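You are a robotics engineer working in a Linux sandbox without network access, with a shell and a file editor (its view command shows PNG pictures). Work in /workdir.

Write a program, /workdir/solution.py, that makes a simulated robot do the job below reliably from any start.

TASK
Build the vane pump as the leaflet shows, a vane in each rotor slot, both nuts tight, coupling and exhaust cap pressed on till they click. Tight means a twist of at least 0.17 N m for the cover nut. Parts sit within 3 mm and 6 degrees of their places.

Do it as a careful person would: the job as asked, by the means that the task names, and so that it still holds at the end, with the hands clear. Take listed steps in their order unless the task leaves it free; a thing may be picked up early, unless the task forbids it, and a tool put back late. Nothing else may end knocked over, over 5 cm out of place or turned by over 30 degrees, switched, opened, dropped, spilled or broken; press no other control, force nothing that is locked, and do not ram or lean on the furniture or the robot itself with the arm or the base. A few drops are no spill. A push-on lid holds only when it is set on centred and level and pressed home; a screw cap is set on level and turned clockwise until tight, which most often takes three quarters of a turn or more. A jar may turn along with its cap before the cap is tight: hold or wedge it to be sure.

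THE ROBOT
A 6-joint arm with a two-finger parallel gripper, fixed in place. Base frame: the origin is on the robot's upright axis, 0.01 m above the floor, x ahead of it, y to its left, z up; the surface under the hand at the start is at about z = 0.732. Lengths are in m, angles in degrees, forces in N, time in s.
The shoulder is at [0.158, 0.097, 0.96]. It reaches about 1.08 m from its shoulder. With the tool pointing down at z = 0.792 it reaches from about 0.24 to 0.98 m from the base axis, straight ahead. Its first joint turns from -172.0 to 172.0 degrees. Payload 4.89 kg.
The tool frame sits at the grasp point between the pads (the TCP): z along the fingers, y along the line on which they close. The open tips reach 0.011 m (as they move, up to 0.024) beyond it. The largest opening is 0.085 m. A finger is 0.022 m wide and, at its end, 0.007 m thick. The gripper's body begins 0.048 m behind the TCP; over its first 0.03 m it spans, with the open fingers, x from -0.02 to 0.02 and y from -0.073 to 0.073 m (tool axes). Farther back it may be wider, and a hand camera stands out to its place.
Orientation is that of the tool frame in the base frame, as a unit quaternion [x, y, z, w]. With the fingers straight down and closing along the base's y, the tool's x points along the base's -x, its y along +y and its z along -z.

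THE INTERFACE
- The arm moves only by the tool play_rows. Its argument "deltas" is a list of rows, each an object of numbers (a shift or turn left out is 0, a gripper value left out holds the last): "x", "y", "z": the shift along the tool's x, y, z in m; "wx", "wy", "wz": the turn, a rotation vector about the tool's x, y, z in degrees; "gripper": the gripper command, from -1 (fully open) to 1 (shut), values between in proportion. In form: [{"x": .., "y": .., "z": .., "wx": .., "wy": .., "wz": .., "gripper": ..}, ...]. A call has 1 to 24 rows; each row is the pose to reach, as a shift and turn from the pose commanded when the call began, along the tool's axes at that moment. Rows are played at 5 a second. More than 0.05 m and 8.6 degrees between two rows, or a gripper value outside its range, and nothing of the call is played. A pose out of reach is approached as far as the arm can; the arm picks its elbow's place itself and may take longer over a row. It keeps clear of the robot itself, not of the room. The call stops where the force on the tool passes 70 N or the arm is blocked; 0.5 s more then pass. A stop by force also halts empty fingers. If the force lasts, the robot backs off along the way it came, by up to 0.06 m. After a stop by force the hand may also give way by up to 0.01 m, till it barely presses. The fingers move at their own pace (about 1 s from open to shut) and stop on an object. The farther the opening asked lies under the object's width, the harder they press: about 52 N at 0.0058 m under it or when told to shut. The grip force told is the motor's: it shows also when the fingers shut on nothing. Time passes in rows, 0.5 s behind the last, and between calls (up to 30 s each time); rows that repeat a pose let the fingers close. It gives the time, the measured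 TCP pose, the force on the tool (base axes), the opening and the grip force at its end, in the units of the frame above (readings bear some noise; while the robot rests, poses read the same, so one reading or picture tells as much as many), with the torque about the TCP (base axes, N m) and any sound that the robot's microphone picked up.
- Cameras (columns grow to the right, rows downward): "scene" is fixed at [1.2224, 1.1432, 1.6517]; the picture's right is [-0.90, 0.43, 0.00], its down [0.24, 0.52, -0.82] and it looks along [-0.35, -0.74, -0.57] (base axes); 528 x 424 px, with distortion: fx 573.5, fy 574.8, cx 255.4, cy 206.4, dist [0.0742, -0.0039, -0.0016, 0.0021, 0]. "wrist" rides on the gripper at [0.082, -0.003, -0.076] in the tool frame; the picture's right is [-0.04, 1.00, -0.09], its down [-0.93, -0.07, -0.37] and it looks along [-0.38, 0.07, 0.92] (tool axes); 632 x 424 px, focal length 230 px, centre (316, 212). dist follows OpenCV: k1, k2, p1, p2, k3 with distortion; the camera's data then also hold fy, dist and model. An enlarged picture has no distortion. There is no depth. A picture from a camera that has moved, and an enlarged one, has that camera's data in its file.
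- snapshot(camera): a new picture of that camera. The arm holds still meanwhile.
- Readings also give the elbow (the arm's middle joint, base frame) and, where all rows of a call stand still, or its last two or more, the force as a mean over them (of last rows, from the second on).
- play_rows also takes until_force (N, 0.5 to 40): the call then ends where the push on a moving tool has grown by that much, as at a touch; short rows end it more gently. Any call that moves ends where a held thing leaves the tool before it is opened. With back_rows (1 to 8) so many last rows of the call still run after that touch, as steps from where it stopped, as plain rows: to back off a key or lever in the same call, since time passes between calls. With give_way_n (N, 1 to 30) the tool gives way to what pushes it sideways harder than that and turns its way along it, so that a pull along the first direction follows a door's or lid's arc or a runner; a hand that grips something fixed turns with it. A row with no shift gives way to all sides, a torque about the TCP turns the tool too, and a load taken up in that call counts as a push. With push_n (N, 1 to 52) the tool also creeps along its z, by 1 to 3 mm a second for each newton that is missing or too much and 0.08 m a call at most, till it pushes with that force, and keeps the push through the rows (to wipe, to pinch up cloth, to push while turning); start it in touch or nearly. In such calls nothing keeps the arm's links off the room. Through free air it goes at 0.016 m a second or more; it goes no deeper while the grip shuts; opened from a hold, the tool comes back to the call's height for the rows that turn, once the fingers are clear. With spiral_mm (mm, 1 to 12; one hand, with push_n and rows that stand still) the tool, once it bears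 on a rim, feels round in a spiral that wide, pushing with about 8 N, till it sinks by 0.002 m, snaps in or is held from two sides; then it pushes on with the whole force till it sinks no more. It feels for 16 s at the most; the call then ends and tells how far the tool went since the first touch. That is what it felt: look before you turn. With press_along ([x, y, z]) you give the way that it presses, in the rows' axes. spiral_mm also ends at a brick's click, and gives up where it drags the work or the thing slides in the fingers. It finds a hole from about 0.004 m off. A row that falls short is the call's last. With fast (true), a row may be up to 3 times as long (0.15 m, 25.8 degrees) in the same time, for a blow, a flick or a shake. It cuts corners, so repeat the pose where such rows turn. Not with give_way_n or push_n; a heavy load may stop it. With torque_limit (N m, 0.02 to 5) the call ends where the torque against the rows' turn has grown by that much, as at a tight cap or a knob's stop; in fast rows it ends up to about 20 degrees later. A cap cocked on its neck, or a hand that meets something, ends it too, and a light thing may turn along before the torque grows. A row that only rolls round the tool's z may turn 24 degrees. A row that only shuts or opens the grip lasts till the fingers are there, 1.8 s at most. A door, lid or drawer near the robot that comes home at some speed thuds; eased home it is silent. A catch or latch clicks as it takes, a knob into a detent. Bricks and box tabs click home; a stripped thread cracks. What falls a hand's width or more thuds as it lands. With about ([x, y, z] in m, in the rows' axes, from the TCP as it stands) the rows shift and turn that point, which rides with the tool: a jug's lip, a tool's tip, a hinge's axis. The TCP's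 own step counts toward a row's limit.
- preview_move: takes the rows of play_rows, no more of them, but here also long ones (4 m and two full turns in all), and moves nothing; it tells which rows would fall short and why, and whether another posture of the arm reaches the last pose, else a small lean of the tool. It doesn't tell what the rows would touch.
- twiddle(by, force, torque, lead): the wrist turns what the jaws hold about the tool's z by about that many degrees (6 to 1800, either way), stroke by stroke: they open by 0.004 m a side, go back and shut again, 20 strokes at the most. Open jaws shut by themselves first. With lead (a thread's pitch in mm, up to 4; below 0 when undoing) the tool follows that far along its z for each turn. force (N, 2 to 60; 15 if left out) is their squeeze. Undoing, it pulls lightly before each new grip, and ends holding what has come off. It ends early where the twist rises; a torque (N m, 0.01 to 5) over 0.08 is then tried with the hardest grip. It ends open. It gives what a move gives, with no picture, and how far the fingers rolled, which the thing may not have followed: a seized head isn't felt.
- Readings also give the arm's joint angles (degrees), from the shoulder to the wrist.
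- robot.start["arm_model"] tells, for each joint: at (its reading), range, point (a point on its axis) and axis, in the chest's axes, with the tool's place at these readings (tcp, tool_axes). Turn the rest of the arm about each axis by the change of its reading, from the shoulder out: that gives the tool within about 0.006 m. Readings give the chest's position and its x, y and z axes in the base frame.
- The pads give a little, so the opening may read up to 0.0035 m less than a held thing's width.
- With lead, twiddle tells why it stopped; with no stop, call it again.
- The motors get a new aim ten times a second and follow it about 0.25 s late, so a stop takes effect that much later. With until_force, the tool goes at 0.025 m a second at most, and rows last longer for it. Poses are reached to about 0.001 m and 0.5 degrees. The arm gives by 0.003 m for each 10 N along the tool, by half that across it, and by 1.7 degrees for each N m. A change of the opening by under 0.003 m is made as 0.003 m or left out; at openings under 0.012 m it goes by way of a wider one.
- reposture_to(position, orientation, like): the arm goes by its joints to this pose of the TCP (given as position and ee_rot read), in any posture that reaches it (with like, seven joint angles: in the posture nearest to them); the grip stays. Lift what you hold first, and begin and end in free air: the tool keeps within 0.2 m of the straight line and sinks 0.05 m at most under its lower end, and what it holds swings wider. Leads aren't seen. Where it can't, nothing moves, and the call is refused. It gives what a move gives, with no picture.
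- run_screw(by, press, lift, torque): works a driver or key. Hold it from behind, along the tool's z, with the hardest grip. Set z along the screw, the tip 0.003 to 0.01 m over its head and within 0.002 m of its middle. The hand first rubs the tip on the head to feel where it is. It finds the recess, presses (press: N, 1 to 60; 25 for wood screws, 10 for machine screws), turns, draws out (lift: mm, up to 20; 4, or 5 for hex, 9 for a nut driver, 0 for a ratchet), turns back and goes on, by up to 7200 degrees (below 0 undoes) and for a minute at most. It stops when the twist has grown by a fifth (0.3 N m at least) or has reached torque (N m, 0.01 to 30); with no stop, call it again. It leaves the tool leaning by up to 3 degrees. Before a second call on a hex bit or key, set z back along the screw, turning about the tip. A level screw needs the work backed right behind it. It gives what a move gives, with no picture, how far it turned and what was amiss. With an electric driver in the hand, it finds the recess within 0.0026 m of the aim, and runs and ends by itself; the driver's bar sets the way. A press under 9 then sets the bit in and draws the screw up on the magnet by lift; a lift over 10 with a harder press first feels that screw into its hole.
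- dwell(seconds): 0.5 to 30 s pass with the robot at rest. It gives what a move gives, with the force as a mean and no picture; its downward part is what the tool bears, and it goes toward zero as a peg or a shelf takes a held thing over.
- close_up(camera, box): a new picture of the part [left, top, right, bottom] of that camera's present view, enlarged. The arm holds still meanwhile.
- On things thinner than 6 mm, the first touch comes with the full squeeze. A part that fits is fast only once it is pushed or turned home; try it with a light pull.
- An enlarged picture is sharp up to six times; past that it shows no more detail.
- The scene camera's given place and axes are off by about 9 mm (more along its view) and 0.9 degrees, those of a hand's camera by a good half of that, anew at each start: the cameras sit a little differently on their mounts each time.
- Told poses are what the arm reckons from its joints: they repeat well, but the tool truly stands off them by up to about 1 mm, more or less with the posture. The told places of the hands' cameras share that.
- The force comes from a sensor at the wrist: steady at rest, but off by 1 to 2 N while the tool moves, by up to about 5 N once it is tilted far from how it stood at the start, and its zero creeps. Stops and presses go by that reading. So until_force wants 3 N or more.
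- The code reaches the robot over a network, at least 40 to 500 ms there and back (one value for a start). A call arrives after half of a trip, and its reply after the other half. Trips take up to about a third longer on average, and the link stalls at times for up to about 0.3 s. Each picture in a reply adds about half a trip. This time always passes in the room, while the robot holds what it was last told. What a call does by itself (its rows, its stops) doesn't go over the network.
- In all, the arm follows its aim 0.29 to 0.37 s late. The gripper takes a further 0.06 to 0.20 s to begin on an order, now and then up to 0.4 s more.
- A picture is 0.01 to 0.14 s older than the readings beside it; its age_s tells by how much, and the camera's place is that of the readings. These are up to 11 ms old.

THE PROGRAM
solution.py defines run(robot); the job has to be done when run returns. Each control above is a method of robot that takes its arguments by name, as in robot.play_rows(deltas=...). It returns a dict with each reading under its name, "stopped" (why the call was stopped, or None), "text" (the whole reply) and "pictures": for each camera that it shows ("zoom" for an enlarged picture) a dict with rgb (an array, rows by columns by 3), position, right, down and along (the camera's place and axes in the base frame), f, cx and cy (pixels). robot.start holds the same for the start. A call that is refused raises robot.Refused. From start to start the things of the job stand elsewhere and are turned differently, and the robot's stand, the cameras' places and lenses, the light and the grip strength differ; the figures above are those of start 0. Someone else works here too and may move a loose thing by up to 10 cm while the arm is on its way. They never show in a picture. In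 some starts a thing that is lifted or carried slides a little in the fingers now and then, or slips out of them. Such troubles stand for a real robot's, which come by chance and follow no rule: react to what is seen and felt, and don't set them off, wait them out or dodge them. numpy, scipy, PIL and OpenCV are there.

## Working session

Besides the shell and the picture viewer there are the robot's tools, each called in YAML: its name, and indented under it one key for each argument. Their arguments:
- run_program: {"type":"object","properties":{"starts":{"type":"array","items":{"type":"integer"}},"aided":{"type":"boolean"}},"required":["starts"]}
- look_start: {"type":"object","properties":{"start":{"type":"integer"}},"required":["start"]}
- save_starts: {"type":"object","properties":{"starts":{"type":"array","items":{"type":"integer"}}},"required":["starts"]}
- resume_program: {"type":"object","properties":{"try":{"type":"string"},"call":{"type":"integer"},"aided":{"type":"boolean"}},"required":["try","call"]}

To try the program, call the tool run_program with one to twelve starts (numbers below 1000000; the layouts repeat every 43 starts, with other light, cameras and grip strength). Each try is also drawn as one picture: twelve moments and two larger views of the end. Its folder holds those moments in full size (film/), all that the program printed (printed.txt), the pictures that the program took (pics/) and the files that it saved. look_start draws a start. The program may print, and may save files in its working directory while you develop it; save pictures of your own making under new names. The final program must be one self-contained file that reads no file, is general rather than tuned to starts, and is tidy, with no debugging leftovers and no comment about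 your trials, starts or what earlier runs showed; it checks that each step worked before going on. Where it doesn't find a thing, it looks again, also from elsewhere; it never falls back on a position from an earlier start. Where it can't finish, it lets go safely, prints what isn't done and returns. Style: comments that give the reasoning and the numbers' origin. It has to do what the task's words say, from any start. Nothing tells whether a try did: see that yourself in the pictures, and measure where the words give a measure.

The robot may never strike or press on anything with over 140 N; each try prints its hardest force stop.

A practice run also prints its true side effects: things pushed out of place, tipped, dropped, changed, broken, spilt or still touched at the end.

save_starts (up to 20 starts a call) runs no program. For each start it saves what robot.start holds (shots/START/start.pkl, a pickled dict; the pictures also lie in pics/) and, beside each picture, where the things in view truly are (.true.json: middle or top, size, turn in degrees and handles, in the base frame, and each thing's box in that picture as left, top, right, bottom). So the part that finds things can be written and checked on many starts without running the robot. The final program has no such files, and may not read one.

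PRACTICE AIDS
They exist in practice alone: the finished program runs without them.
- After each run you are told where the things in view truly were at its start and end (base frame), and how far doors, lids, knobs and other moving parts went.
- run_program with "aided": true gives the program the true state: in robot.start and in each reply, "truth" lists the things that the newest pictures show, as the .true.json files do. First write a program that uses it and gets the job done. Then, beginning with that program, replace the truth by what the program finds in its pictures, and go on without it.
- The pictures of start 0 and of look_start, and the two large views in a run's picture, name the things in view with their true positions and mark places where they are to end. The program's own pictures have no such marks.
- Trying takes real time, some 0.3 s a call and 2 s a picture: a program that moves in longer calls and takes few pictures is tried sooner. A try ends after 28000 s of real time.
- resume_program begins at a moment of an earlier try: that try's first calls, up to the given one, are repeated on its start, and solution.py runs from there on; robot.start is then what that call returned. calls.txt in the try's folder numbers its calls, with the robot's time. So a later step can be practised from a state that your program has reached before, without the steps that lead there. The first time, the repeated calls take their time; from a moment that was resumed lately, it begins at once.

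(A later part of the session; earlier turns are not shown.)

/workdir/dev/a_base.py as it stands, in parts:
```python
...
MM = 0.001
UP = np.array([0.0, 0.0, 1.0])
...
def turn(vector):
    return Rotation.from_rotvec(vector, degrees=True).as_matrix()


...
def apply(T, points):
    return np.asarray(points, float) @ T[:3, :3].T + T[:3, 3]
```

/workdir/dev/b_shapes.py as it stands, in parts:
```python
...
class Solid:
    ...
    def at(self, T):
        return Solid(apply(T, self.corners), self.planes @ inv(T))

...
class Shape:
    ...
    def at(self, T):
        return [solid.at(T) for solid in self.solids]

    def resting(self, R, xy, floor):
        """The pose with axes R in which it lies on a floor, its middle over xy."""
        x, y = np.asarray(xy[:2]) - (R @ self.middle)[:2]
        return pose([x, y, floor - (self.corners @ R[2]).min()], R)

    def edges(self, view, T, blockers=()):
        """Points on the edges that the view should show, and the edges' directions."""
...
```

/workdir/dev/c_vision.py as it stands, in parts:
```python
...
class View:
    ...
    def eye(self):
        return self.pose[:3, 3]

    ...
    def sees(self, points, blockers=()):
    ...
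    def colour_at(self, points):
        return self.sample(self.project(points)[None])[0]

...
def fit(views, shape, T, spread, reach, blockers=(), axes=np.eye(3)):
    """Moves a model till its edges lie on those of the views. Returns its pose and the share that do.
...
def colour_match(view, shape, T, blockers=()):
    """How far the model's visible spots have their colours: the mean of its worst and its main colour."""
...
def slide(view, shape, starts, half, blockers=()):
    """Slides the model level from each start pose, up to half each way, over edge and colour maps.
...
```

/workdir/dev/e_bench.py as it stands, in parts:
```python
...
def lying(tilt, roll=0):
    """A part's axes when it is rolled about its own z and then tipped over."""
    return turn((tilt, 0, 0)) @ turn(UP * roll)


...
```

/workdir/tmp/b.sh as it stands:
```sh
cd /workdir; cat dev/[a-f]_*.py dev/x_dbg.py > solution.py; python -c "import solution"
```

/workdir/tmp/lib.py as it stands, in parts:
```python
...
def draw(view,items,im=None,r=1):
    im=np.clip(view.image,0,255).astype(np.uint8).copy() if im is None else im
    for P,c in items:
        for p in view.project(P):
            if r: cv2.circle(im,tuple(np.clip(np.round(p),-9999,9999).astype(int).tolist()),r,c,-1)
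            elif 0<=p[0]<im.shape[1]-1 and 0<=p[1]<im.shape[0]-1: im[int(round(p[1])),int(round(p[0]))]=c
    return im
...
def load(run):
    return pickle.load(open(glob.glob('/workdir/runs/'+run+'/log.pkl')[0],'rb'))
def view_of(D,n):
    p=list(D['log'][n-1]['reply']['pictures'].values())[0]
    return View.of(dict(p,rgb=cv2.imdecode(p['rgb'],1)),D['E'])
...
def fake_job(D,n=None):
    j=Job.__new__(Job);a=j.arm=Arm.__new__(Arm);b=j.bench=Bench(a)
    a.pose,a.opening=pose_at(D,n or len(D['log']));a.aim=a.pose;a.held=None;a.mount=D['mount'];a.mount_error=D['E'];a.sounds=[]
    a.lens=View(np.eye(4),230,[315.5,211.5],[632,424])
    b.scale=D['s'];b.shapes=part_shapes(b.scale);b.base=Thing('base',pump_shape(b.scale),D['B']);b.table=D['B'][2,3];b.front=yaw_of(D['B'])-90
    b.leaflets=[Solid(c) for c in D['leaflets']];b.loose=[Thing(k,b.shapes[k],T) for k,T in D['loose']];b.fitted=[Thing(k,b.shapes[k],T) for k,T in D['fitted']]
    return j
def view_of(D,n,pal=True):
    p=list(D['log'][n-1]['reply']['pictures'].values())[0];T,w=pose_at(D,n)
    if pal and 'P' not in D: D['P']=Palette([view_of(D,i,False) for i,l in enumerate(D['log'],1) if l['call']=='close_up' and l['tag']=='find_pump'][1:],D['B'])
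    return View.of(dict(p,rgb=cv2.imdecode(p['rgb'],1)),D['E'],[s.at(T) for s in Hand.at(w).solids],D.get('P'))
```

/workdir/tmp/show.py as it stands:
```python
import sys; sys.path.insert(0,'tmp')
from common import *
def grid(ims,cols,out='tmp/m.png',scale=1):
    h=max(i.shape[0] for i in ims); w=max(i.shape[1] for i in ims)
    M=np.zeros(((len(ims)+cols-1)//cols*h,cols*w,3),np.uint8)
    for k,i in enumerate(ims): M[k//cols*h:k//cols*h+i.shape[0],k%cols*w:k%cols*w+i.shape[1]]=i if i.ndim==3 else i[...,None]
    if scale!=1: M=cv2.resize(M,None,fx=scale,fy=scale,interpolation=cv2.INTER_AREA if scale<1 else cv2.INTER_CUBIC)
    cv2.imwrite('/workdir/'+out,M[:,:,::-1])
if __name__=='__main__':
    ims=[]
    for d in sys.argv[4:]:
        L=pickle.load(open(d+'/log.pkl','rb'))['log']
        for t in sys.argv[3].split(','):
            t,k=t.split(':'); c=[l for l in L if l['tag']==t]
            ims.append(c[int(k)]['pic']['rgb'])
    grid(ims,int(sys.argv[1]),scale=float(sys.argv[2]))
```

```bash
cd /workdir && cat dev/x_dbg.py && sh tmp/b.sh && cat tmp/ev.sh && df -h /workdir | tail -1
```

```text
# ---- dev only: logs calls and method results
import pickle,time as _t,traceback
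LOG=[];EV=[];TAG=[''];np.set_printoptions(suppress=True,precision=1,linewidth=200)
NAMES={'slotted rotor':'rotor','iron stator':'stator','pump cover':'cover','pump vane':'vane','inlet strainer':'strainer','cover nut':'nut','drive coupling':'coupling','exhaust cap':'cap','vane holder':'holder','leaflet':'leaflet'}
def ev(*a): EV.append(f"{len(LOG)} "+' '.join(f'{x:.2f}' if isinstance(x,float) else str(x) for x in a))
class Spy:
    def __init__(s,robot): s.r=robot;s.start=robot.start;s.Refused=robot.Refused
    def __getattr__(s,name):
        f=getattr(s.r,name)
        def call(**kw):
            r=f(**kw);q=dict(r);q['pictures']={k:dict(p,rgb=cv2.imencode('.jpg',np.asarray(p['rgb']),[1,95])[1]) for k,p in r['pictures'].items()}
            LOG.append(dict(call=name,kw=kw,reply=q,tag=TAG[-1]))
            x=[l[:200] for l in r['text'].split('\n') if name not in('close_up','snapshot') and 'as was asked' not in l and l.split(':')[0] not in('stops so far','strokes','mean force',"joints allow a turn about the tool's z of",'time','position','ee_rot','contact_force','moment','grip_width','grip_force','joint angles','elbow','chest position','chest axes')]
            if x: ev('   !',TAG[-1],x)
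            return r
        return call
JOB=[]
def truth(kind,T,shape):
    c=apply(T,shape.middle);ts=[t for t in LOG[-1]['reply'].get('truth') or [] if NAMES.get(t['name'])==kind]
    if not ts: return ''
    t=min(ts,key=lambda t:norm(t['centre']-c))
    return f"err{(c-t['centre'])/MM} yaw{wrap(yaw_of(T)-t['yaw']-90*(kind=='vane'),KINDS[kind].period or 1e-3):.0f} tilt{angle_between(T[:3,2],UP):.0f}/{t['tilt']}"
def pf(p): return (apply(inv(JOB[0].bench.base.pose),p)/MM).round()
def hook(cls,name,after=None,before=None):
    f=getattr(cls,name)
    def g(*a,**k):
        TAG.append(name);b=before(*a) if before else None;t=_t.process_time()
        try: r=f(*a,**k)
        except Trouble as e:
            if not hasattr(e,'told'): e.told=1;ev('RAISE',name,e)
            raise
        except Exception as e:
            if not hasattr(e,'told'): e.told=1;ev('RAISE CRASH',traceback.format_exc())
            raise
        finally: TAG.pop()
        if after: after(r,b,*a)
        if name=='plan' and _t.process_time()-t>3: ev('slow plan',_t.process_time()-t)
        return r
    setattr(cls,name,g)
hook(Job,'__init__',lambda r,b,s,*a:JOB.append(s))
hook(Bench,'find_pump',lambda r,b,s:ev('pump',s.base.pose[:3,3]/MM,float(yaw_of(s.base.pose)),float(s.scale)))
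hook(Bench,'admit',lambda r,b,s,t:t and ev('  admit' if r else '  reject',t.kind,float(t.quality),pf(t.middle),truth(t.kind,t.pose,t.shape) if r else ''))
hook(Bench,'survey',lambda r,b,s:ev('survey missing',{k:s.missing(k) for k in KINDS if s.missing(k)},'leaflets',len(s.leaflets),'spots',len(s.spots),pf(s.spots).min(0)[:2],pf(s.spots).max(0)[:2]))
hook(Bench,'search',lambda r,b,s,k,*a:ev('SEARCH',k,r))
hook(Job,'set_on');hook(Job,'tuck_in');hook(Bench,'scan');hook(Bench,'examine');hook(Bench,'travel');hook(Job,'insert');hook(Job,'tighten',lambda *a:ev('tight'));hook(Job,'press',lambda r,b,s,seat,t:ev('pressed',LOG[-2]['reply']['contact_force'],float((LOG[-2]['reply']['position'][2]-tip_reach(0)-t.pose[2,3]-t.shape.height)/MM),truth(t.kind,t.pose,t.shape)))
hook(Bench,'measure',lambda r,b,s,t,*a:ev('measure',t.kind,min(TRI[-4:],key=lambda q:norm(q[1][:3,3]-t.pose[:3,3]))[0],(t.middle-b)/MM,truth(t.kind,t.pose,t.shape)),lambda s,t,*a:t.middle)
hook(Job,'pick',lambda r,b,s,k,*a:ev('picked',k,'cost',float(s.grasp.cost),'lean',round(norm(heading_and_lean(s.grasp.pose)[1])),'direct',s.grasp.direct,'w',s.arm.opening/MM,'H',s.arm.held.middle/MM))
hook(Job,'measure_hold',lambda r,b,s:ev('  hold',(s.arm.held.middle-apply(b,s.arm.held.shape.middle))/MM,turn_vector(s.arm.held.pose[:3,:3]@b[:3,:3].T),truth(s.arm.held.kind,s.arm.pose@s.arm.held.pose,s.arm.held.shape)) or LOG[-1].update(H0=b,H=s.arm.held.pose,T=s.arm.pose,w=s.arm.opening,kind=s.arm.held.kind),lambda s:s.arm.held.pose)
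hook(Job,'lower',lambda r,b,s,T,lo,en:ev('  lower' if r else '  LOWER FAILED',(s.arm.pose-T)[:3,3]/MM,float(lo),float(en),'sight',b),lambda *a:LASTFIT[0])
hook(Job,'catch_thread',lambda r,b,s,T:ev('  thread' if r else '  THREAD FAILED',(s.arm.pose-T)[:3,3]/MM,'sight',b),lambda *a:LASTFIT[0])
hook(Job,'touch_top',lambda r,b,s,*a:ev('  top',float((s.arm.pose-r)[2,3]/MM)))
hook(Job,'put_down',lambda r,b,s:ev('put_down',pf(r)))
hook(Job,'seen_on',lambda r,b,s,k,T:LAST[0]>0.03 and ev('  seen' if r else '  unseen',k,LAST[0],(LAST[1]-T)[:2,3]/MM,truth(k,LAST[1],s.bench.shapes[k]) if r else ''))
def vt(slot):
    F=slot.on.pose@level((0,0,0),slot.yaws[0]);ts=[t for t in LOG[-1]['reply'].get('truth') or [] if t['name']=='pump vane']
    if not ts: return ''
    t=min(ts,key=lambda t:norm(t['centre']-apply(F,[0.017,0,0.013])))
    return f"true {apply(inv(F),t['centre'])[0]/JOB[0].bench.scale/MM-13.45:.1f}"
hook(Job,'slid_out',lambda r,b,s,slot:ev('  out' if r is not None else '  unseen vane',slot.yaws[0],r and float(r),vt(slot)))
hook(Job,'walk_in',lambda r,b,s,slot,out:ev('WALK',slot.yaws[0],float(out)))
LAST=[0,0];LASTFIT=[0];_locate=locate;_fit=fit
def locate(*a):
    r=_locate(*a);LAST[:]=float(r[0]),r[1];return r
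def fit(v,s,T,*a,**k):
    r=_fit(v,s,T,*a,**k);LASTFIT[0]=f'{r[1]:.2f} {(r[0]-T)[:2,3]/MM}';return r
TRI=[];_tri=triangulate
def triangulate(*a):
    r=_tri(*a);TRI.append((float(r[0]),r[1]));return r
_run=run
def run(robot):
    t=_t.time()
    try: _run(Spy(robot))
    except Exception: print(traceback.format_exc()[-300:]);EV.append('RAISE '+traceback.format_exc())
    j=JOB[0];b=j.bench
    print('real %d cpu %d'%(_t.time()-t,_t.process_time()))
    open('events.txt','w').write('\n'.join(EV)+'\n')
    pickle.dump(dict(log=LOG,pal=j.arm.palette and j.arm.palette.__dict__,E=j.arm.mount_error,mount=j.arm.mount,B=b.base and b.base.pose,s=b.scale,leaflets=[l.corners for l in b.leaflets],loose=[(t.kind,t.pose) for t in b.loose],fitted=[(t.kind,t.pose) for t in b.fitted]),open('log.pkl','wb'))
# ev.sh run : only the unusual events
for d in /workdir/runs/$1_*; do echo "== $(basename $d)"; python - $d/events.txt <<'PY'
import sys,re
for l in open(sys.argv[1]):
    l=l.rstrip();w=l.split()
    if len(w)<2: continue
    e=re.search(r'err\[(.*?)\]',l);big=e and max(abs(float(x)) for x in e.group(1).split())>2.6
    t=re.search(r'tilt(\d+)/(\d+)',l);big=big or t and min(abs(int(t[1])-int(t[2])),abs(180-int(t[1])-int(t[2])))>3
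    low=w[1] in('measure','seen','admit') and float(w[3])<0.42 and w[2]!='holder'
    h=w[1]=='hold' and max(abs(float(x)) for g in re.findall(r' \[(.*?)\]',l) for x in g.split())>2.2
    odd=re.search(r'DROP|WALK|RAISE|FAILED|SEARCH|put_down|unseen|slow|direct False|thud|crack|limit|reach|lean [1-9]',l) or w[1]=='survey' and '{} leaflets 2' not in l
    if big and 'holder' not in l or low or odd or h: print(l[:130])
PY
done
/dev/vda        252G  6.0G   76G   8% /
```

run_program:
  starts: [37,44,48,50,60,62]
  aided: true

```text
start 37: the program ran to its end; ended at 1170 s after 476 calls; force stops 0; side effects: none; picture: runs/040_start37/film.png
truly, at the start (base frame, m): slotted rotor middle [0.519, -0.187, 0.762], turned 46.0 degrees; iron stator middle [0.746, 0.088, 0.762], turned -26.0 degrees; pump cover middle [0.946, 0.234, 0.756], turned 17.0 degrees; pump vane middle [0.611, -0.223, 0.77], turned 33.0 degrees; pump vane middle [0.596, -0.233, 0.77], turned -144.0 degrees; pump vane middle [0.581, -0.254, 0.77], turned 32.0 degrees; pump vane middle [0.555, -0.279, 0.77], turned -140.0 degrees; inlet strainer middle [0.573, -0.131, 0.759], turned 62.0 degrees; cover nut middle [0.907, 0.021, 0.758], turned 67.0 degrees; cover nut middle [0.494, -0.309, 0.758], turned 66.0 degrees; drive coupling middle [0.727, -0.173, 0.76], turned -94.0 degrees; exhaust cap middle [0.843, 0.078, 0.758], turned -153.0 degrees
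truly, at the end (base frame, m): iron stator middle [0.788, -0.052, 0.803], turned 40.0 degrees; pump cover middle [0.788, -0.052, 0.825], turned -140.0 degrees; inlet strainer middle [0.854, -0.078, 0.81], turned 13.0 degrees; cover nut middle [0.818, -0.026, 0.835], turned 74.0 degrees; cover nut middle [0.758, -0.078, 0.835], turned 94.0 degrees; drive coupling middle [0.79, -0.055, 0.846], turned -64.0 degrees; exhaust cap middle [0.803, -0.121, 0.811], turned 161.0 degrees
The vanes stand out by 1.3, 1.1, 0.1, 0.6 mm.
the cover slipped out of the fingers; looking again
A nut is tight, at 0.32 N m.
A nut is tight, at 0.31 N m.
The coupling clicked home.
The cap clicked home.
The pump is built.
real 909 cpu 49

start 44: the program ran to its end; ended at 932 s after 397 calls; force stops 0; side effects: none; picture: runs/040_start44/film.png
truly, at the start (base frame, m): slotted rotor middle [0.626, 0.064, 0.757], turned 91.0 degrees; iron stator middle [0.712, -0.209, 0.757], turned 101.0 degrees; pump cover middle [0.661, 0.376, 0.752], turned 99.0 degrees; pump vane middle [0.816, 0.29, 0.765], turned 83.0 degrees; pump vane middle [0.807, 0.273, 0.765], turned 75.0 degrees; pump vane middle [0.791, 0.251, 0.765], turned 63.0 degrees; pump vane middle [0.802, 0.212, 0.765], turned 52.0 degrees; inlet strainer middle [0.599, -0.111, 0.755], turned -175.0 degrees; cover nut middle [0.761, -0.096, 0.753], turned 174.0 degrees; cover nut middle [0.834, -0.074, 0.753], turned -33.0 degrees; drive coupling middle [0.879, 0.15, 0.755], turned 94.0 degrees; exhaust cap middle [0.676, 0.066, 0.754], turned -153.0 degrees
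truly, at the end (base frame, m): iron stator middle [0.747, 0.056, 0.799], turned 86.0 degrees; pump cover middle [0.747, 0.056, 0.821], turned -94.0 degrees; inlet strainer middle [0.812, 0.085, 0.806], turned -116.0 degrees; cover nut middle [0.744, 0.016, 0.831], turned -126.0 degrees; cover nut middle [0.75, 0.096, 0.831], turned 17.0 degrees; drive coupling middle [0.75, 0.056, 0.842], turned 91.0 degrees; exhaust cap middle [0.808, 0.018, 0.807], turned -157.0 degrees; vane holder middle [0.803, 0.256, 0.752], turned -105.0 degrees
The vanes stand out by 0.0, 0.7, 0.6, 0.0 mm.
A nut is tight, at 0.41 N m.
A nut is tight, at 0.44 N m.
The coupling clicked home.
The cap clicked home.
The pump is built.
real 784 cpu 44

start 48: the program ran to its end; ended at 976 s after 414 calls; force stops 0; side effects: none; picture: runs/040_start48/film.png
truly, at the start (base frame, m): slotted rotor middle [0.803, 0.219, 0.752], turned -87.0 degrees; iron stator middle [0.825, 0.404, 0.753], turned -172.0 degrees; pump cover middle [0.973, 0.357, 0.747], turned 163.0 degrees; pump vane middle [0.695, -0.042, 0.76], turned 54.0 degrees; pump vane middle [0.647, -0.077, 0.76], turned 36.0 degrees; pump vane middle [0.63, -0.093, 0.76], turned -139.0 degrees; pump vane middle [0.619, -0.115, 0.76], turned 54.0 degrees; inlet strainer middle [0.763, 0.282, 0.75], turned 39.0 degrees; cover nut middle [0.497, 0.004, 0.749], turned -112.0 degrees; cover nut middle [0.613, 0.207, 0.749], turned 112.0 degrees; drive coupling middle [0.628, 0.037, 0.751], turned 156.0 degrees; exhaust cap middle [0.493, -0.13, 0.749], turned 21.0 degrees; vane holder middle [0.643, -0.082, 0.747], turned -139.0 degrees
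truly, at the end (base frame, m): iron stator middle [0.72, 0.132, 0.793], turned -133.0 degrees; pump cover middle [0.72, 0.131, 0.814], turned -133.0 degrees; inlet strainer middle [0.786, 0.114, 0.8], turned 14.0 degrees; cover nut middle [0.746, 0.16, 0.824], turned 85.0 degrees; cover nut middle [0.693, 0.103, 0.824], turned -64.0 degrees; drive coupling middle [0.722, 0.129, 0.835], turned 159.0 degrees; exhaust cap middle [0.742, 0.066, 0.801], turned 52.0 degrees
The vanes stand out by 0.9, 0.5, 0.4, -0.0 mm.
A nut is tight, at 0.40 N m.
A nut is tight, at 0.31 N m.
The coupling clicked home.
The cap clicked home.
The pump is built.
real 783 cpu 32

start 50: the program ran to its end; ended at 857 s after 396 calls; force stops 0; side effects: none; picture: runs/040_start50/film.png
truly, at the start (base frame, m): slotted rotor middle [0.639, 0.193, 0.763], turned 12.0 degrees; iron stator middle [0.628, 0.289, 0.763], turned 44.0 degrees; pump cover middle [0.866, 0.382, 0.757], turned 56.0 degrees; pump vane middle [0.676, 0.033, 0.77], turned 54.0 degrees; pump vane middle [0.655, 0.025, 0.77], turned 24.0 degrees; pump vane middle [0.633, -0.03, 0.77], turned 58.0 degrees; pump vane middle [0.618, -0.062, 0.77], turned 59.0 degrees; inlet strainer middle [0.783, 0.074, 0.76], turned 142.0 degrees; cover nut middle [0.742, 0.052, 0.759], turned -87.0 degrees; cover nut middle [0.57, -0.114, 0.759], turned 117.0 degrees; drive coupling middle [0.522, 0.131, 0.761], turned 66.0 degrees; exhaust cap middle [0.561, 0.028, 0.759], turned 133.0 degrees; vane holder middle [0.646, -0.008, 0.757], turned -126.0 degrees
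truly, at the end (base frame, m): iron stator middle [0.744, 0.2, 0.802], turned 46.0 degrees; pump cover middle [0.744, 0.2, 0.823], turned -134.0 degrees; inlet strainer middle [0.81, 0.181, 0.809], turned 142.0 degrees; cover nut middle [0.771, 0.227, 0.833], turned -144.0 degrees; cover nut middle [0.717, 0.173, 0.833], turned 97.0 degrees; drive coupling middle [0.747, 0.198, 0.844], turned 68.0 degrees; exhaust cap middle [0.765, 0.135, 0.81], turned 148.0 degrees
The vanes stand out by 0.2, 1.1, 0.1, -0.1 mm.
A nut is tight, at 0.35 N m.
A nut is tight, at 0.33 N m.
The coupling clicked home.
The cap clicked home.
The pump is built.
real 705 cpu 31

start 60: the program ran to its end; ended at 1116 s after 462 calls; force stops 0; side effects: none; picture: runs/040_start60/film.png
truly, at the start (base frame, m): slotted rotor middle [0.83, -0.082, 0.753], turned -8.0 degrees; iron stator middle [0.955, 0.24, 0.753], turned 72.0 degrees; pump cover middle [0.893, 0.123, 0.748], turned -131.0 degrees; pump vane middle [0.614, -0.09, 0.761], turned 66.0 degrees; pump vane middle [0.609, -0.126, 0.761], turned 42.0 degrees; pump vane middle [0.586, -0.15, 0.761], turned 42.0 degrees; pump vane middle [0.564, -0.165, 0.761], turned 51.0 degrees; inlet strainer middle [0.529, -0.2, 0.751], turned -123.0 degrees; cover nut middle [0.564, -0.082, 0.749], turned -139.0 degrees; cover nut middle [0.574, 0.033, 0.749], turned 34.0 degrees; drive coupling middle [0.444, -0.108, 0.751], turned 122.0 degrees; exhaust cap middle [0.755, 0.16, 0.75], turned 61.0 degrees
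truly, at the end (base frame, m): iron stator middle [0.759, 0.018, 0.794], turned 45.0 degrees; pump cover middle [0.759, 0.017, 0.816], turned -135.0 degrees; inlet strainer middle [0.826, -0.003, 0.801], turned -78.0 degrees; cover nut middle [0.787, 0.045, 0.826], turned 63.0 degrees; cover nut middle [0.731, -0.011, 0.826], turned -139.0 degrees; drive coupling middle [0.761, 0.015, 0.837], turned 135.0 degrees; exhaust cap middle [0.779, -0.05, 0.802], turned 46.0 degrees; vane holder middle [0.597, -0.125, 0.748], turned -129.0 degrees
the rotor is not where it was seen; looking again
The vanes stand out by 0.8, 1.2, 1.2, 1.5 mm.
A nut is tight, at 0.45 N m.
the nut slipped out of the fingers; looking again
A nut is tight, at 0.33 N m.
The coupling clicked home.
The cap clicked home.
The pump is built.
real 877 cpu 48

start 62: the program ran to its end; ended at 1328 s after 535 calls; force stops 0; side effects: none; picture: runs/040_start62/film.png
truly, at the start (base frame, m): slotted rotor middle [0.751, 0.236, 0.76], turned -122.0 degrees; iron stator middle [0.876, 0.383, 0.76], turned -74.0 degrees; pump cover middle [0.94, 0.253, 0.755], turned -43.0 degrees; pump vane middle [0.617, -0.075, 0.767], turned -124.0 degrees; pump vane middle [0.601, -0.083, 0.767], turned 58.0 degrees; pump vane middle [0.594, -0.107, 0.767], turned 61.0 degrees; pump vane middle [0.551, -0.145, 0.767], turned 48.0 degrees; inlet strainer middle [0.85, 0.001, 0.758], turned 96.0 degrees; cover nut middle [0.8, -0.068, 0.756], turned -8.0 degrees; cover nut middle [0.657, 0.094, 0.756], turned -86.0 degrees; drive coupling middle [0.537, 0.062, 0.758], turned -111.0 degrees; exhaust cap middle [0.786, 0.297, 0.757], turned 132.0 degrees
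truly, at the end (base frame, m): iron stator middle [0.792, 0.129, 0.8], turned -140.0 degrees; pump cover middle [0.792, 0.129, 0.821], turned -140.0 degrees; inlet strainer middle [0.855, 0.104, 0.806], turned 123.0 degrees; cover nut middle [0.821, 0.154, 0.831], turned -152.0 degrees; cover nut middle [0.762, 0.104, 0.831], turned 87.0 degrees; drive coupling middle [0.794, 0.127, 0.841], turned -102.0 degrees; exhaust cap middle [0.806, 0.063, 0.807], turned 107.0 degrees
the vane slipped out of the fingers; looking again
the fingers did not close on the vane; looking again
The vanes stand out by 0.5, 0.6, 1.0, 0.5 mm.
A nut is tight, at 0.43 N m.
A nut is tight, at 0.42 N m.
The coupling clicked home.
The cap clicked home.
The pump is built.
real 1039 cpu 55
```

```bash
cd /workdir; sh tmp/ev.sh 040 | awk '/^==/{n=0} n++<22'
```

```text
== 040_start37
57 survey missing {'rotor': 1} leaflets 2 spots 556 [-220. -160.] [480. 320.]
63 SEARCH rotor True
172 picked vane cost 4.24 lean 0 direct False w 11.60 H [ 0.   0.  23.2]
177 put_down [480.  60.   3.]
180 SEARCH vane True
241 WALK 270 2.70
264 RAISE travel the cover slipped out of the fingers
269 SEARCH cover True
== 040_start44
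154 picked vane cost 3.88 lean 10 direct True w 4.10 H [ 8.  -0.1 26. ]
== 040_start48
211 picked cover cost 3.86 lean 20 direct True w 55.20 H [ 6.6 -0.  14.3]
== 040_start50
46   admit vane 0.55 [247.  62.  13.] err[-0.9 -5.8 -7.7] yaw26 tilt90/0
== 040_start60
64 RAISE measure the rotor is not where it was seen
67 SEARCH rotor True
100 picked stator cost 1.48 lean 10 direct True w 56.20 H [-0.5 -0.  16.1]
117 measure vane 0.32 [ 0.4  0.1 -0. ] err[-0.2 -0.1  0.6] yaw-1 tilt0/0
182 measure vane 0.16 [-0.3  0.1 -0. ] err[0.  0.6 0.6] yaw-3 tilt0/0
219 WALK 180 3.05
299    ! travel ['heard: thud', 'stopped in row 7: the held thing left the tool; the commanded pose is now the measured one']
299 RAISE travel the nut slipped out of the fingers
302   admit nut 0.39 [127. -81.  13.] err[-0.3  0.5  1.2] yaw0 tilt88/90
302 SEARCH nut True
314 picked nut cost 6.58 lean 28 direct False w 24.10 H [-7.5 -0.  23.9]
321 put_down [180.  60.   3.]
324 SEARCH nut True
== 040_start62
47   admit vane 0.61 [284.  14.  21.] err[-1.9  1.8  0.7] yaw-80 tilt40/0
49   admit vane 0.63 [284.  14.  21.] err[-2.   1.8  0.7] yaw-80 tilt40/0
114 RAISE travel the vane slipped out of the fingers
118   unseen vane 270 None true 91.0
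122   unseen vane 0 None true 174.6
126   unseen vane 180 None true -201.6
130   unseen vane 90 None true -117.9
133   admit vane 0.53 [197.  35.  10.] err[1.2 5.8 8. ] yaw3 tilt66/90
133 SEARCH vane True
213 RAISE pick the fingers did not close on the vane
216 SEARCH vane True
220 measure vane 0.74 [-0.2 -0.1  0.9] err[0.  0.6 0.3] yaw-89 tilt86/90
229 picked vane cost 7.50 lean 28 direct False w 11.20 H [ 2.4 -0.  27.2]
230   hold [0. 0. 0.] [0. 0. 0.] err[0.  0.1 0.3] yaw-0 tilt0/4
234 put_down [320. -80.   3.]
237 SEARCH vane True
250 picked vane cost 9.21 lean 28 direct False w 11.20 H [ 2.3  0.  27. ]
255 put_down [320. -80.   3.]
258 SEARCH vane True
303 WALK 180 5.35
320 WALK 180 3.67
```

```bash
cd /workdir && cat tmp/w.sh; sh tmp/w.sh 040_start62 40 300 | cut -c1-170; echo; sh tmp/w.sh 040_start37 0 64 | grep -v '!' | cut -c1-150
```

```text
# w.sh run from to : events in a range of calls
echo "== $1"; awk -v a=$2 -v b=$3 '$1>=a && $1<=b && $2!="SEARCH" && $2!="reject"' /workdir/runs/$1/events.txt | sed 's/  */ /g' | cut -c1-${4:-110}
== 040_start62
40 admit holder 0.62 [298. 21. 8.] 
41 admit rotor 0.81 [ -38. -131. 13.] err[ 0.4 0.6 -0.2] yaw0 tilt0/0
42 admit strainer 0.76 [ 39. 112. 11.] err[ 0. 0.7 -0.7] yaw0 tilt0/0
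43 admit nut 0.68 [126. -83. 9.] err[-0.1 0.9 -0.1] yaw-0 tilt0/0
44 admit nut 0.66 [120. 133. 9.] err[ 0.7 1.2 -0.1] yaw-0 tilt0/0
45 admit coupling 0.88 [ 237. -136. 11.] err[ 0.6 1.5 -0.2] yaw0 tilt0/0
46 admit vane 0.48 [304. 29. 21.] err[-0. 1.1 0.2] yaw-4 tilt0/0
47 admit vane 0.61 [284. 14. 21.] err[-1.9 1.8 0.7] yaw-80 tilt40/0
48 admit vane 0.58 [264. 20. 21.] err[1. 2. 0.2] yaw-17 tilt0/0
49 admit vane 0.63 [284. 14. 21.] err[-2. 1.8 0.7] yaw-80 tilt40/0
55 admit vane 0.78 [361. 32. 21.] err[0.3 0.2 0.2] yaw-6 tilt0/0
56 admit vane 0.75 [304. 30. 21.] err[-0. 0.5 0.2] yaw-5 tilt0/0
56 survey missing {} leaflets 2 spots 586 [-160. -160.] [480. 440.]
61 measure rotor 0.68 [ 0. -0.3 -0. ] err[ 0.4 0.3 -0.2] yaw0 tilt0/0
67 picked rotor cost 0.80 lean 0 direct True w 37.10 H [-0.2 -0. 17.2]
70 hold [-0.2 0.2 0.3] [-0. 0.4 -0.1] err[ 0.7 1.1 -0.1] yaw0 tilt0/0
74 lower [ 0.3 -0. 0. ] -2.00 1.50 sight 0.89 [-0.1 -0. ]
78 seen rotor 0.86 [0.2 0. ] err[0.7 0.2 0. ] yaw0 tilt0/0
82 measure stator 0.79 [-0.1 -0.4 -0. ] err[-0.1 1.1 -0.1] yaw0 tilt0/0
88 picked stator cost 1.19 lean 0 direct True w 54.40 H [ 0.3 0. 16.2]
92 hold [0.2 0.2 0.1] [0. 0. 0.] err[ 0.9 0.7 -0.2] yaw0 tilt0/0
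99 lower [ 0.3 -0.1 -0.1] -2.00 1.50 sight 0.83 [-0.1 -0.1]
103 seen stator 0.86 [-0.4 -0.1] err[-0. 0.6 -0.8] yaw0 tilt0/0
107 measure vane 0.61 [ 0.1 -0.5 -0. ] err[ 0.1 -0. 0.2] yaw-1 tilt0/0
112 picked vane cost 1.07 lean 0 direct True w 3.60 H [-4. 0. 23.3]
114 ! travel ['stopped in row 11: the held thing left the tool; the commanded pose is now the measured one']
114 RAISE travel the vane slipped out of the fingers
118 unseen vane 270 None true 91.0
122 unseen vane 0 None true 174.6
126 unseen vane 180 None true -201.6
130 unseen vane 90 None true -117.9
133 admit vane 0.53 [197. 35. 10.] err[1.2 5.8 8. ] yaw3 tilt66/90
137 measure vane 0.73 [ 0.5 -0.6 0. ] err[ 0.8 -0.4 0.2] yaw-1 tilt0/0
142 picked vane cost 1.07 lean 0 direct True w 3.60 H [-4.3 0. 23. ]
145 hold [0. 0. 0.] [0. 0. 0.] err[ 0.4 0.1 -0. ] yaw0 tilt0/0
149 lower [ 0.3 -0.3 15.8] 16.00 17.50 sight 0.81 [ 0.2 -0.2]
153 out 270 0.10 true 0.4
157 measure vane 0.73 [ 0.1 -0.1 0. ] err[0.3 0.3 0.2] yaw1 tilt0/0
163 picked vane cost 1.67 lean 0 direct True w 3.60 H [-8.2 0. 22.9]
166 hold [0. 0. 0.] [0. 0. 0.] err[ 0.4 0.2 -0.6] yaw-1 tilt0/0
173 lower [-0.3 -0. 15.9] 16.00 17.50 sight 0.84 [-0.1 0.6]
177 out 0 0.55 true 1.3
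181 measure vane 0.65 [-0.2 0.1 0. ] err[1. 0.5 0.2] yaw1 tilt0/0
189 picked vane cost 1.07 lean 0 direct True w 3.60 H [-3.5 0. 23. ]
192 hold [0. 0. 0.] [0. 0. 0.] err[ 0. 0.4 -0.1] yaw0 tilt0/0
196 lower [-0.3 0. 15.3] 16.00 17.50 sight 0.85 [-0.3 -0. ]
200 out 180 5.35 true 4.8
205 measure vane 0.64 [-0.5 -5.6 -8.1] err[ 0.7 0.3 -0.1] yaw79 tilt90/90
213 RAISE pick the fingers did not close on the vane
216 admit vane 0.64 [204. 39. 2.] err[ 0.2 0.7 -0.6] yaw-89 tilt90/90
220 measure vane 0.74 [-0.2 -0.1 0.9] err[0. 0.6 0.3] yaw-89 tilt86/90
229 picked vane cost 7.50 lean 28 direct False w 11.20 H [ 2.4 -0. 27.2]
230 hold [0. 0. 0.] [0. 0. 0.] err[0. 0.1 0.3] yaw-0 tilt0/4
234 put_down [320. -80. 3.]
237 admit vane 0.68 [331. -71. 2.] err[ 0.3 0.3 -0.6] yaw-0 tilt90/90
241 measure vane 0.79 [ 0.3 -0. 0.6] err[0.7 0.2 0.1] yaw-0 tilt88/90
250 picked vane cost 9.21 lean 28 direct False w 11.20 H [ 2.3 0. 27. ]
251 hold [0. 0. 0.] [0. 0. 0.] err[0.7 0.1 0.4] yaw3 tilt0/178
255 put_down [320. -80. 3.]
258 admit vane 0.90 [320. -81. 13.] err[ 0.6 0.8 -0.3] yaw-1 tilt0/180
262 measure vane 0.66 [ 0.1 -0.3 0. ] err[ 0.7 0.5 -0.3] yaw0 tilt0/180
270 picked vane cost 1.07 lean 0 direct True w 3.60 H [ 4.4 0.1 22.3]
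273 hold [0. 0. 0.] [0. 0. 0.] err[ 0.8 0.6 -0.4] yaw-1 tilt0/180
279 lower [-0.1 0.1 15.8] 16.50 18.00 sight 0.88 [-0.4 0.3]
283 out 90 1.10 true 0.5
285 out 0 0.60 true 1.3
287 out 90 1.15 true 0.5
289 out 180 5.35 true 4.8
291 out 270 0.05 true 0.4

== 040_start37
29 pump [802.6 -70.5 749.3] -139.66 1.01
33 admit cover 0.88 [-306. -138. 8.] err[-0. -1.1 1.6] yaw-0 tilt0/0
37 admit nut 0.89 [-139. -1. 10.] err[ 0.4 -0.8 1. ] yaw-0 tilt0/0
39 admit cap 0.87 [-126. -86. 10.] err[ 0.2 -1. 1.5] yaw-0 tilt0/0
43 admit stator 0.96 [ -58. -157. 14.] err[-0.6 -1.4 1.1] yaw0 tilt0/0
44 admit holder 0.72 [281. -10. 8.] 
45 admit strainer 0.77 [ 215. -102. 11.] err[-0.2 -1.1 1.4] yaw0 tilt0/0
46 admit coupling 0.80 [125. 29. 12.] err[-0.7 -0.9 0.9] yaw0 tilt0/0
47 admit vane 0.46 [263. -9. 21.] err[-0.1 -0.8 0.7] yaw-10 tilt0/0
48 admit vane 0.72 [245. -7. 21.] err[ 0.1 -0.6 0.7] yaw-9 tilt0/0
49 admit vane 0.65 [288. -3. 21.] err[-0. -0.7 0.7] yaw-9 tilt0/0
54 admit nut 0.84 [391. -18. 10.] err[-1. -0.3 1. ] yaw0 tilt0/0
56 admit vane 0.82 [325. -2. 21.] err[-1.3 -1. 0.7] yaw-2 tilt0/0
57 admit vane 0.63 [263. -10. 21.] err[-0.7 -0. 0.7] yaw-1 tilt0/0
57 survey missing {'rotor': 1} leaflets 2 spots 556 [-220. -160.] [480. 320.]
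63 admit rotor 0.64 [292. -94. 14.] err[ 0.2 -1.1 1. ] yaw-0 tilt0/0
```

```bash
cd /workdir && cat tmp/t_x1.py; cat tmp/lib.py; cat tmp/ed.py
```

```text
from lib import *
# replays examine pictures: run:n:kind
ims=[]
for a in sys.argv[1:]:
    run,n,kind=a.split(':');n=int(n);D=load(run[:4]+'start'+run[4:]);j=fake_job(D);b=j.bench;v=view_of(D,n)
    b.loose=b.of_kind('holder');b.fitted=[];j.arm.close_up=lambda p:v;t0=time.time()
    t=b.examine(kind,v.eye,v.ray(v.size/2))
    tr=[x for x in D['log'][n-1]['reply']['truth'] if kind in x['name'] and 'holder' not in x['name']];tr=tr and min(tr,key=lambda x:norm(x['centre']-t.middle))
    print(a,'%.2f'%t.quality,'tilt %d'%angle_between(t.pose[:3,2],UP),tr and ((t.middle-tr['centre'])/MM,tr['tilt']),'%.1fs'%(time.time()-t0))
    ims.append(draw(v,[(t.shape.edges(v,t.pose)[0],(0,255,0))]))
grid(ims,4,scale=0.5)
import sys,glob,pickle,time; sys.path[:0]=['/workdir/tmp']
exec(''.join(open(f).read() for f in sorted(glob.glob('/workdir/dev/[a-f]_*.py'))))
from show import grid
def draw(view,items,im=None,r=1):
    im=np.clip(view.image,0,255).astype(np.uint8).copy() if im is None else im
    for P,c in items:
        for p in view.project(P):
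            if r: cv2.circle(im,tuple(np.clip(np.round(p),-9999,9999).astype(int).tolist()),r,c,-1)
            elif 0<=p[0]<im.shape[1]-1 and 0<=p[1]<im.shape[0]-1: im[int(round(p[1])),int(round(p[0]))]=c
    return im
def truths(D):
    th={(t['name'],tuple(t['centre'])):t for l in D['log'] for t in l['truth']}
    names={'slotted rotor':'rotor','iron stator':'stator','pump cover':'cover','pump vane':'vane','inlet strainer':'strainer','cover nut':'nut','drive coupling':'coupling','exhaust cap':'cap','vane holder':'holder','leaflet':'leaflet'}
    return [dict(t,kind=names[t['name']]) for t in th.values() if t['name'] in names]
np.set_printoptions(suppress=True,precision=2,linewidth=200)
def load(run):
    return pickle.load(open(glob.glob('/workdir/runs/'+run+'/log.pkl')[0],'rb'))
def view_of(D,n):
    p=list(D['log'][n-1]['reply']['pictures'].values())[0]
    return View.of(dict(p,rgb=cv2.imdecode(p['rgb'],1)),D['E'])
def pose_at(D,n):
    r=[l['reply'] for l in D['log'][:n] if 'position' in l['reply']][-1]
    return pose(r["position"], Rotation.from_quat(r["ee_rot"]).as_matrix()),r['grip_width']
def fake_job(D,n=None):
    j=Job.__new__(Job);a=j.arm=Arm.__new__(Arm);b=j.bench=Bench(a)
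    a.pose,a.opening=pose_at(D,n or len(D['log']));a.aim=a.pose;a.held=None;a.mount=D['mount'];a.mount_error=D['E'];a.sounds=[]
    a.lens=View(np.eye(4),230,[315.5,211.5],[632,424])
    b.scale=D['s'];b.shapes=part_shapes(b.scale);b.base=Thing('base',pump_shape(b.scale),D['B']);b.table=D['B'][2,3];b.front=yaw_of(D['B'])-90
    b.leaflets=[Solid(c) for c in D['leaflets']];b.loose=[Thing(k,b.shapes[k],T) for k,T in D['loose']];b.fitted=[Thing(k,b.shapes[k],T) for k,T in D['fitted']]
    return j
def view_of(D,n,pal=True):
    p=list(D['log'][n-1]['reply']['pictures'].values())[0];T,w=pose_at(D,n)
    if pal and 'P' not in D: D['P']=Palette([view_of(D,i,False) for i,l in enumerate(D['log'],1) if l['call']=='close_up' and l['tag']=='find_pump'][1:],D['B'])
    return View.of(dict(p,rgb=cv2.imdecode(p['rgb'],1)),D['E'],[s.at(T) for s in Hand.at(w).solids],D.get('P'))
def sub(f,a,b):
    p='/workdir/dev/'+f;s=open(p).read()
    assert s.count(a)==1,(f,s.count(a),a)
    open(p,'w').write(s.replace(a,b))
def cut(f,a,b,new):
    p='/workdir/dev/'+f;s=open(p).read();i=s.index(a);j=s.index(b,i) if b else len(s)
    open(p,'w').write(s[:i]+new+s[j:])
```

```bash
cd /workdir && python tmp/t_x1.py 039_36:613:rotor 039_36:616:rotor 038_28:120:stator 038_32:143:stator; grep -h -E "admit rotor|reject rotor|measure rotor|admit stator|measure stator" runs/03[789]*/events.txt /dev/null | grep -E "/(8[0-9]|9[0-9]) *$" | head; grep -l -E "(rotor|stator).*tilt[0-9]+/(8[0-9]|9[0-9])" runs/*/events.txt
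```

```text
039_36:613:rotor 0.20 tilt 81 (array([ 3.83, -4.94, -1.51]), 90) 0.7s
039_36:616:rotor 0.12 tilt 89 (array([1.94, 0.06, 0.89]), 90) 0.7s
038_28:120:stator 0.52 tilt 93 (array([ 9.61, -1.92, -1.44]), 90) 0.4s
038_32:143:stator 0.38 tilt 90 [] 0.4s
80   admit rotor 0.32 [-175.   13.   19.] err[-1.6 -4.5  0.2] yaw-1 tilt90/90
85 measure rotor 0.39 [ 1.3  9.7 -2.5] err[-0.3  5.2 -2.3] yaw0 tilt90/90
803   admit rotor 0.34 [-230.  135.   19.] err[13.4 -3.4  0.4] yaw-0 tilt90/90
812   admit rotor 0.31 [-227.  126.   19.] err[4.9 0.2 0.4] yaw4 tilt90/90
817 measure rotor 0.29 [-5.4 -0.8  0. ] err[-0.5 -0.6  0.4] yaw0 tilt89/90
636   admit rotor 0.51 [ 125. -236.   19.] err[-221.2   27.9    0.9] yaw-41 tilt90/90
664   admit rotor 0.52 [ 125. -236.   19.] err[-221.    27.8    0.9] yaw-41 tilt90/90
691   admit rotor 0.50 [ 125. -235.   19.] err[-220.2   27.6    0.9] yaw-41 tilt90/90
718   admit rotor 0.51 [ 125. -236.   19.] err[-220.5   27.9    0.9] yaw-41 tilt90/90
744   admit rotor 0.51 [ 125. -237.   19.] err[-221.6   28.1    0.9] yaw-41 tilt90/90
runs/038_start32/events.txt
runs/039_start32/events.txt
runs/039_start36/events.txt
```

View /workdir/tmp/m.png

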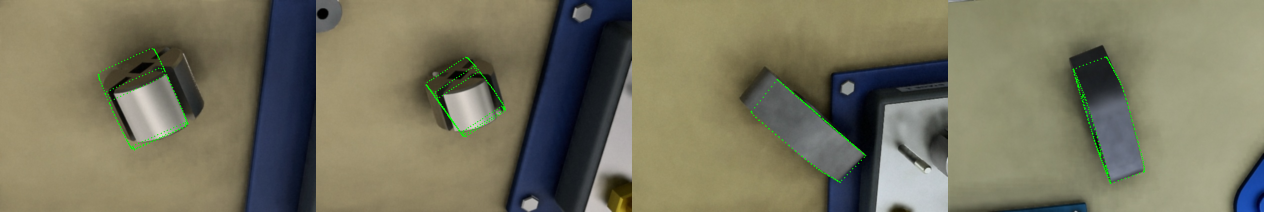

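```bash
cd /workdir && cat > tmp/t_x2.py <<'E'
from lib import *
ims=[]
for a in sys.argv[1:]:
    run,n,kind=a.split(':');n=int(n);D=load(run[:4]+'start'+run[4:]);j=fake_job(D);b=j.bench;v=view_of(D,n);sh=b.shapes[kind]
    ray=v.ray(v.size/2);p=v.eye+ray*(b.table+0.02-v.eye[2])/ray[2]
    tr=[x for x in D['log'][n-1]['reply']['truth'] if kind in x['name']]
    if tr: p=np.array(tr[0]['centre'])
    res=[]
    for roll in ((0,15,30,45,60,75) if kind=='rotor' else (25.9,0,12)):
        for yaw in range(0,360,8):
            T=sh.resting(turn(UP*yaw)@lying(90,roll),p,b.table)
            T,s=fit([v],sh,T,(2,2,0,0,0,5),2*MM);res.append((s,colour_match(v,sh,T),roll,yaw,T))
    res.sort(key=lambda r:-r[0])
    print(a,tr and (p[2]-b.table)/MM)
    for r in res[:4]:
        print('  ',np.round(r[:4],2),(apply(r[4],sh.middle)-p)/MM,'slide',slide(v,sh,[r[4]],2*MM)[0][0].round(2),[(c,np.round(v.palette(v.colour_at(P))[c],1)) for c,P in [(c,apply(r[4],P)) for c,P in sh.spots] for P in [P[v.sees(P,sh.at(r[4]))]] if len(P)] if r is res[0] else '')
    ims.append(draw(v,[(sh.edges(v,res[0][4])[0],(0,255,0))]))
grid(ims,4,scale=0.6)
E
python tmp/t_x2.py 039_36:613:rotor 039_36:616:rotor 038_28:120:stator 038_32:143:stator
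```

```text
039_36:613:rotor 17.86642342723721
   [  0.39   0.15   0.   104.  ] [ 0.39 -0.35  0.93] slide 0.2 [('grey', array([0., 0., 0., 0., 0., 0., 0., 0., 0., 0., 0., 0., 0., 0., 0., 0., 1., 1., 1., 0.], dtype=float32)), ('dark', array([1., 1., 1., 1., 1., 1., 1., 1.], dtype=float32))]
   [  0.39   0.15  45.   112.  ] [ 0.61 -0.33  0.93] slide 0.22 
   [  0.39   0.15  45.   288.  ] [ 0.64 -0.34  0.93] slide 0.22 
   [  0.38   0.15   0.   288.  ] [ 0.34 -0.39  0.93] slide 0.19 
039_36:616:rotor 17.86642342723721
   [  0.44   0.19  75.   296.  ] [ 0.   -0.87  0.89] slide 0.23 [('grey', array([0. , 0. , 0. , 0. , 0. , 0.7, 0. , 0. , 0. , 0. , 0. , 0. , 0. , 0. , 0. , 0. , 1. , 1. , 0. , 1. ], dtype=float32)), ('dark', array([1., 1., 1., 1., 1., 1., 1., 1.], dtype=float32))]
   [  0.44   0.19  15.   112.  ] [ 0.   -0.87  0.89] slide 0.23 
   [  0.44   0.18  15.   120.  ] [-0.01 -0.87  0.89] slide 0.24 
   [  0.44   0.19  75.   288.  ] [ 0.02 -0.86  0.89] slide 0.23 
038_28:120:stator 26.586962843975105
   [  0.68   0.48   0.   176.  ] [ 0.32 -0.69  0.3 ] slide 1.2 [('grey', array([0.7, 1. , 1. , 1. , 0.1, 1. , 0. , 0. , 0. , 1. , 0.3, 0. , 0. , 0. , 0. , 0. , 0.5, 1. , 1. , 1. , 1. , 1. , 0. , 0. ], dtype=float32))]
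   [0.66 0.47 0.   0.  ] [ 0.33 -0.7   0.3 ] slide 1.2 
   [  0.64   0.49   0.   184.  ] [ 0.32 -0.74  0.3 ] slide 1.2 
   [ 0.58  0.52 12.    0.  ] [ 1.04 -0.81  0.26] slide 1.13 
038_32:143:stator []
   [  0.22   0.43   0.   144.  ] [-0.57 -1.28  8.  ] slide 0.5 [('grey', array([1. , 1. , 1. , 1. , 0.2, 1. , 1. , 1. , 0. , 0. , 0. , 1. , 1. , 1. , 0. , 0. , 0. , 0. , 0. , 0. , 0. , 0. , 0. , 0. ], dtype=float32))]
   [  0.21   0.83  25.9  152.  ] [ 0.2  -0.17  7.97] slide 0.6 
   [  0.19   0.47  12.   144.  ] [-0.56 -1.11  7.96] slide 0.45 
   [  0.19   0.83  12.   152.  ] [ 0.34 -0.3   7.96] slide 0.6 
```

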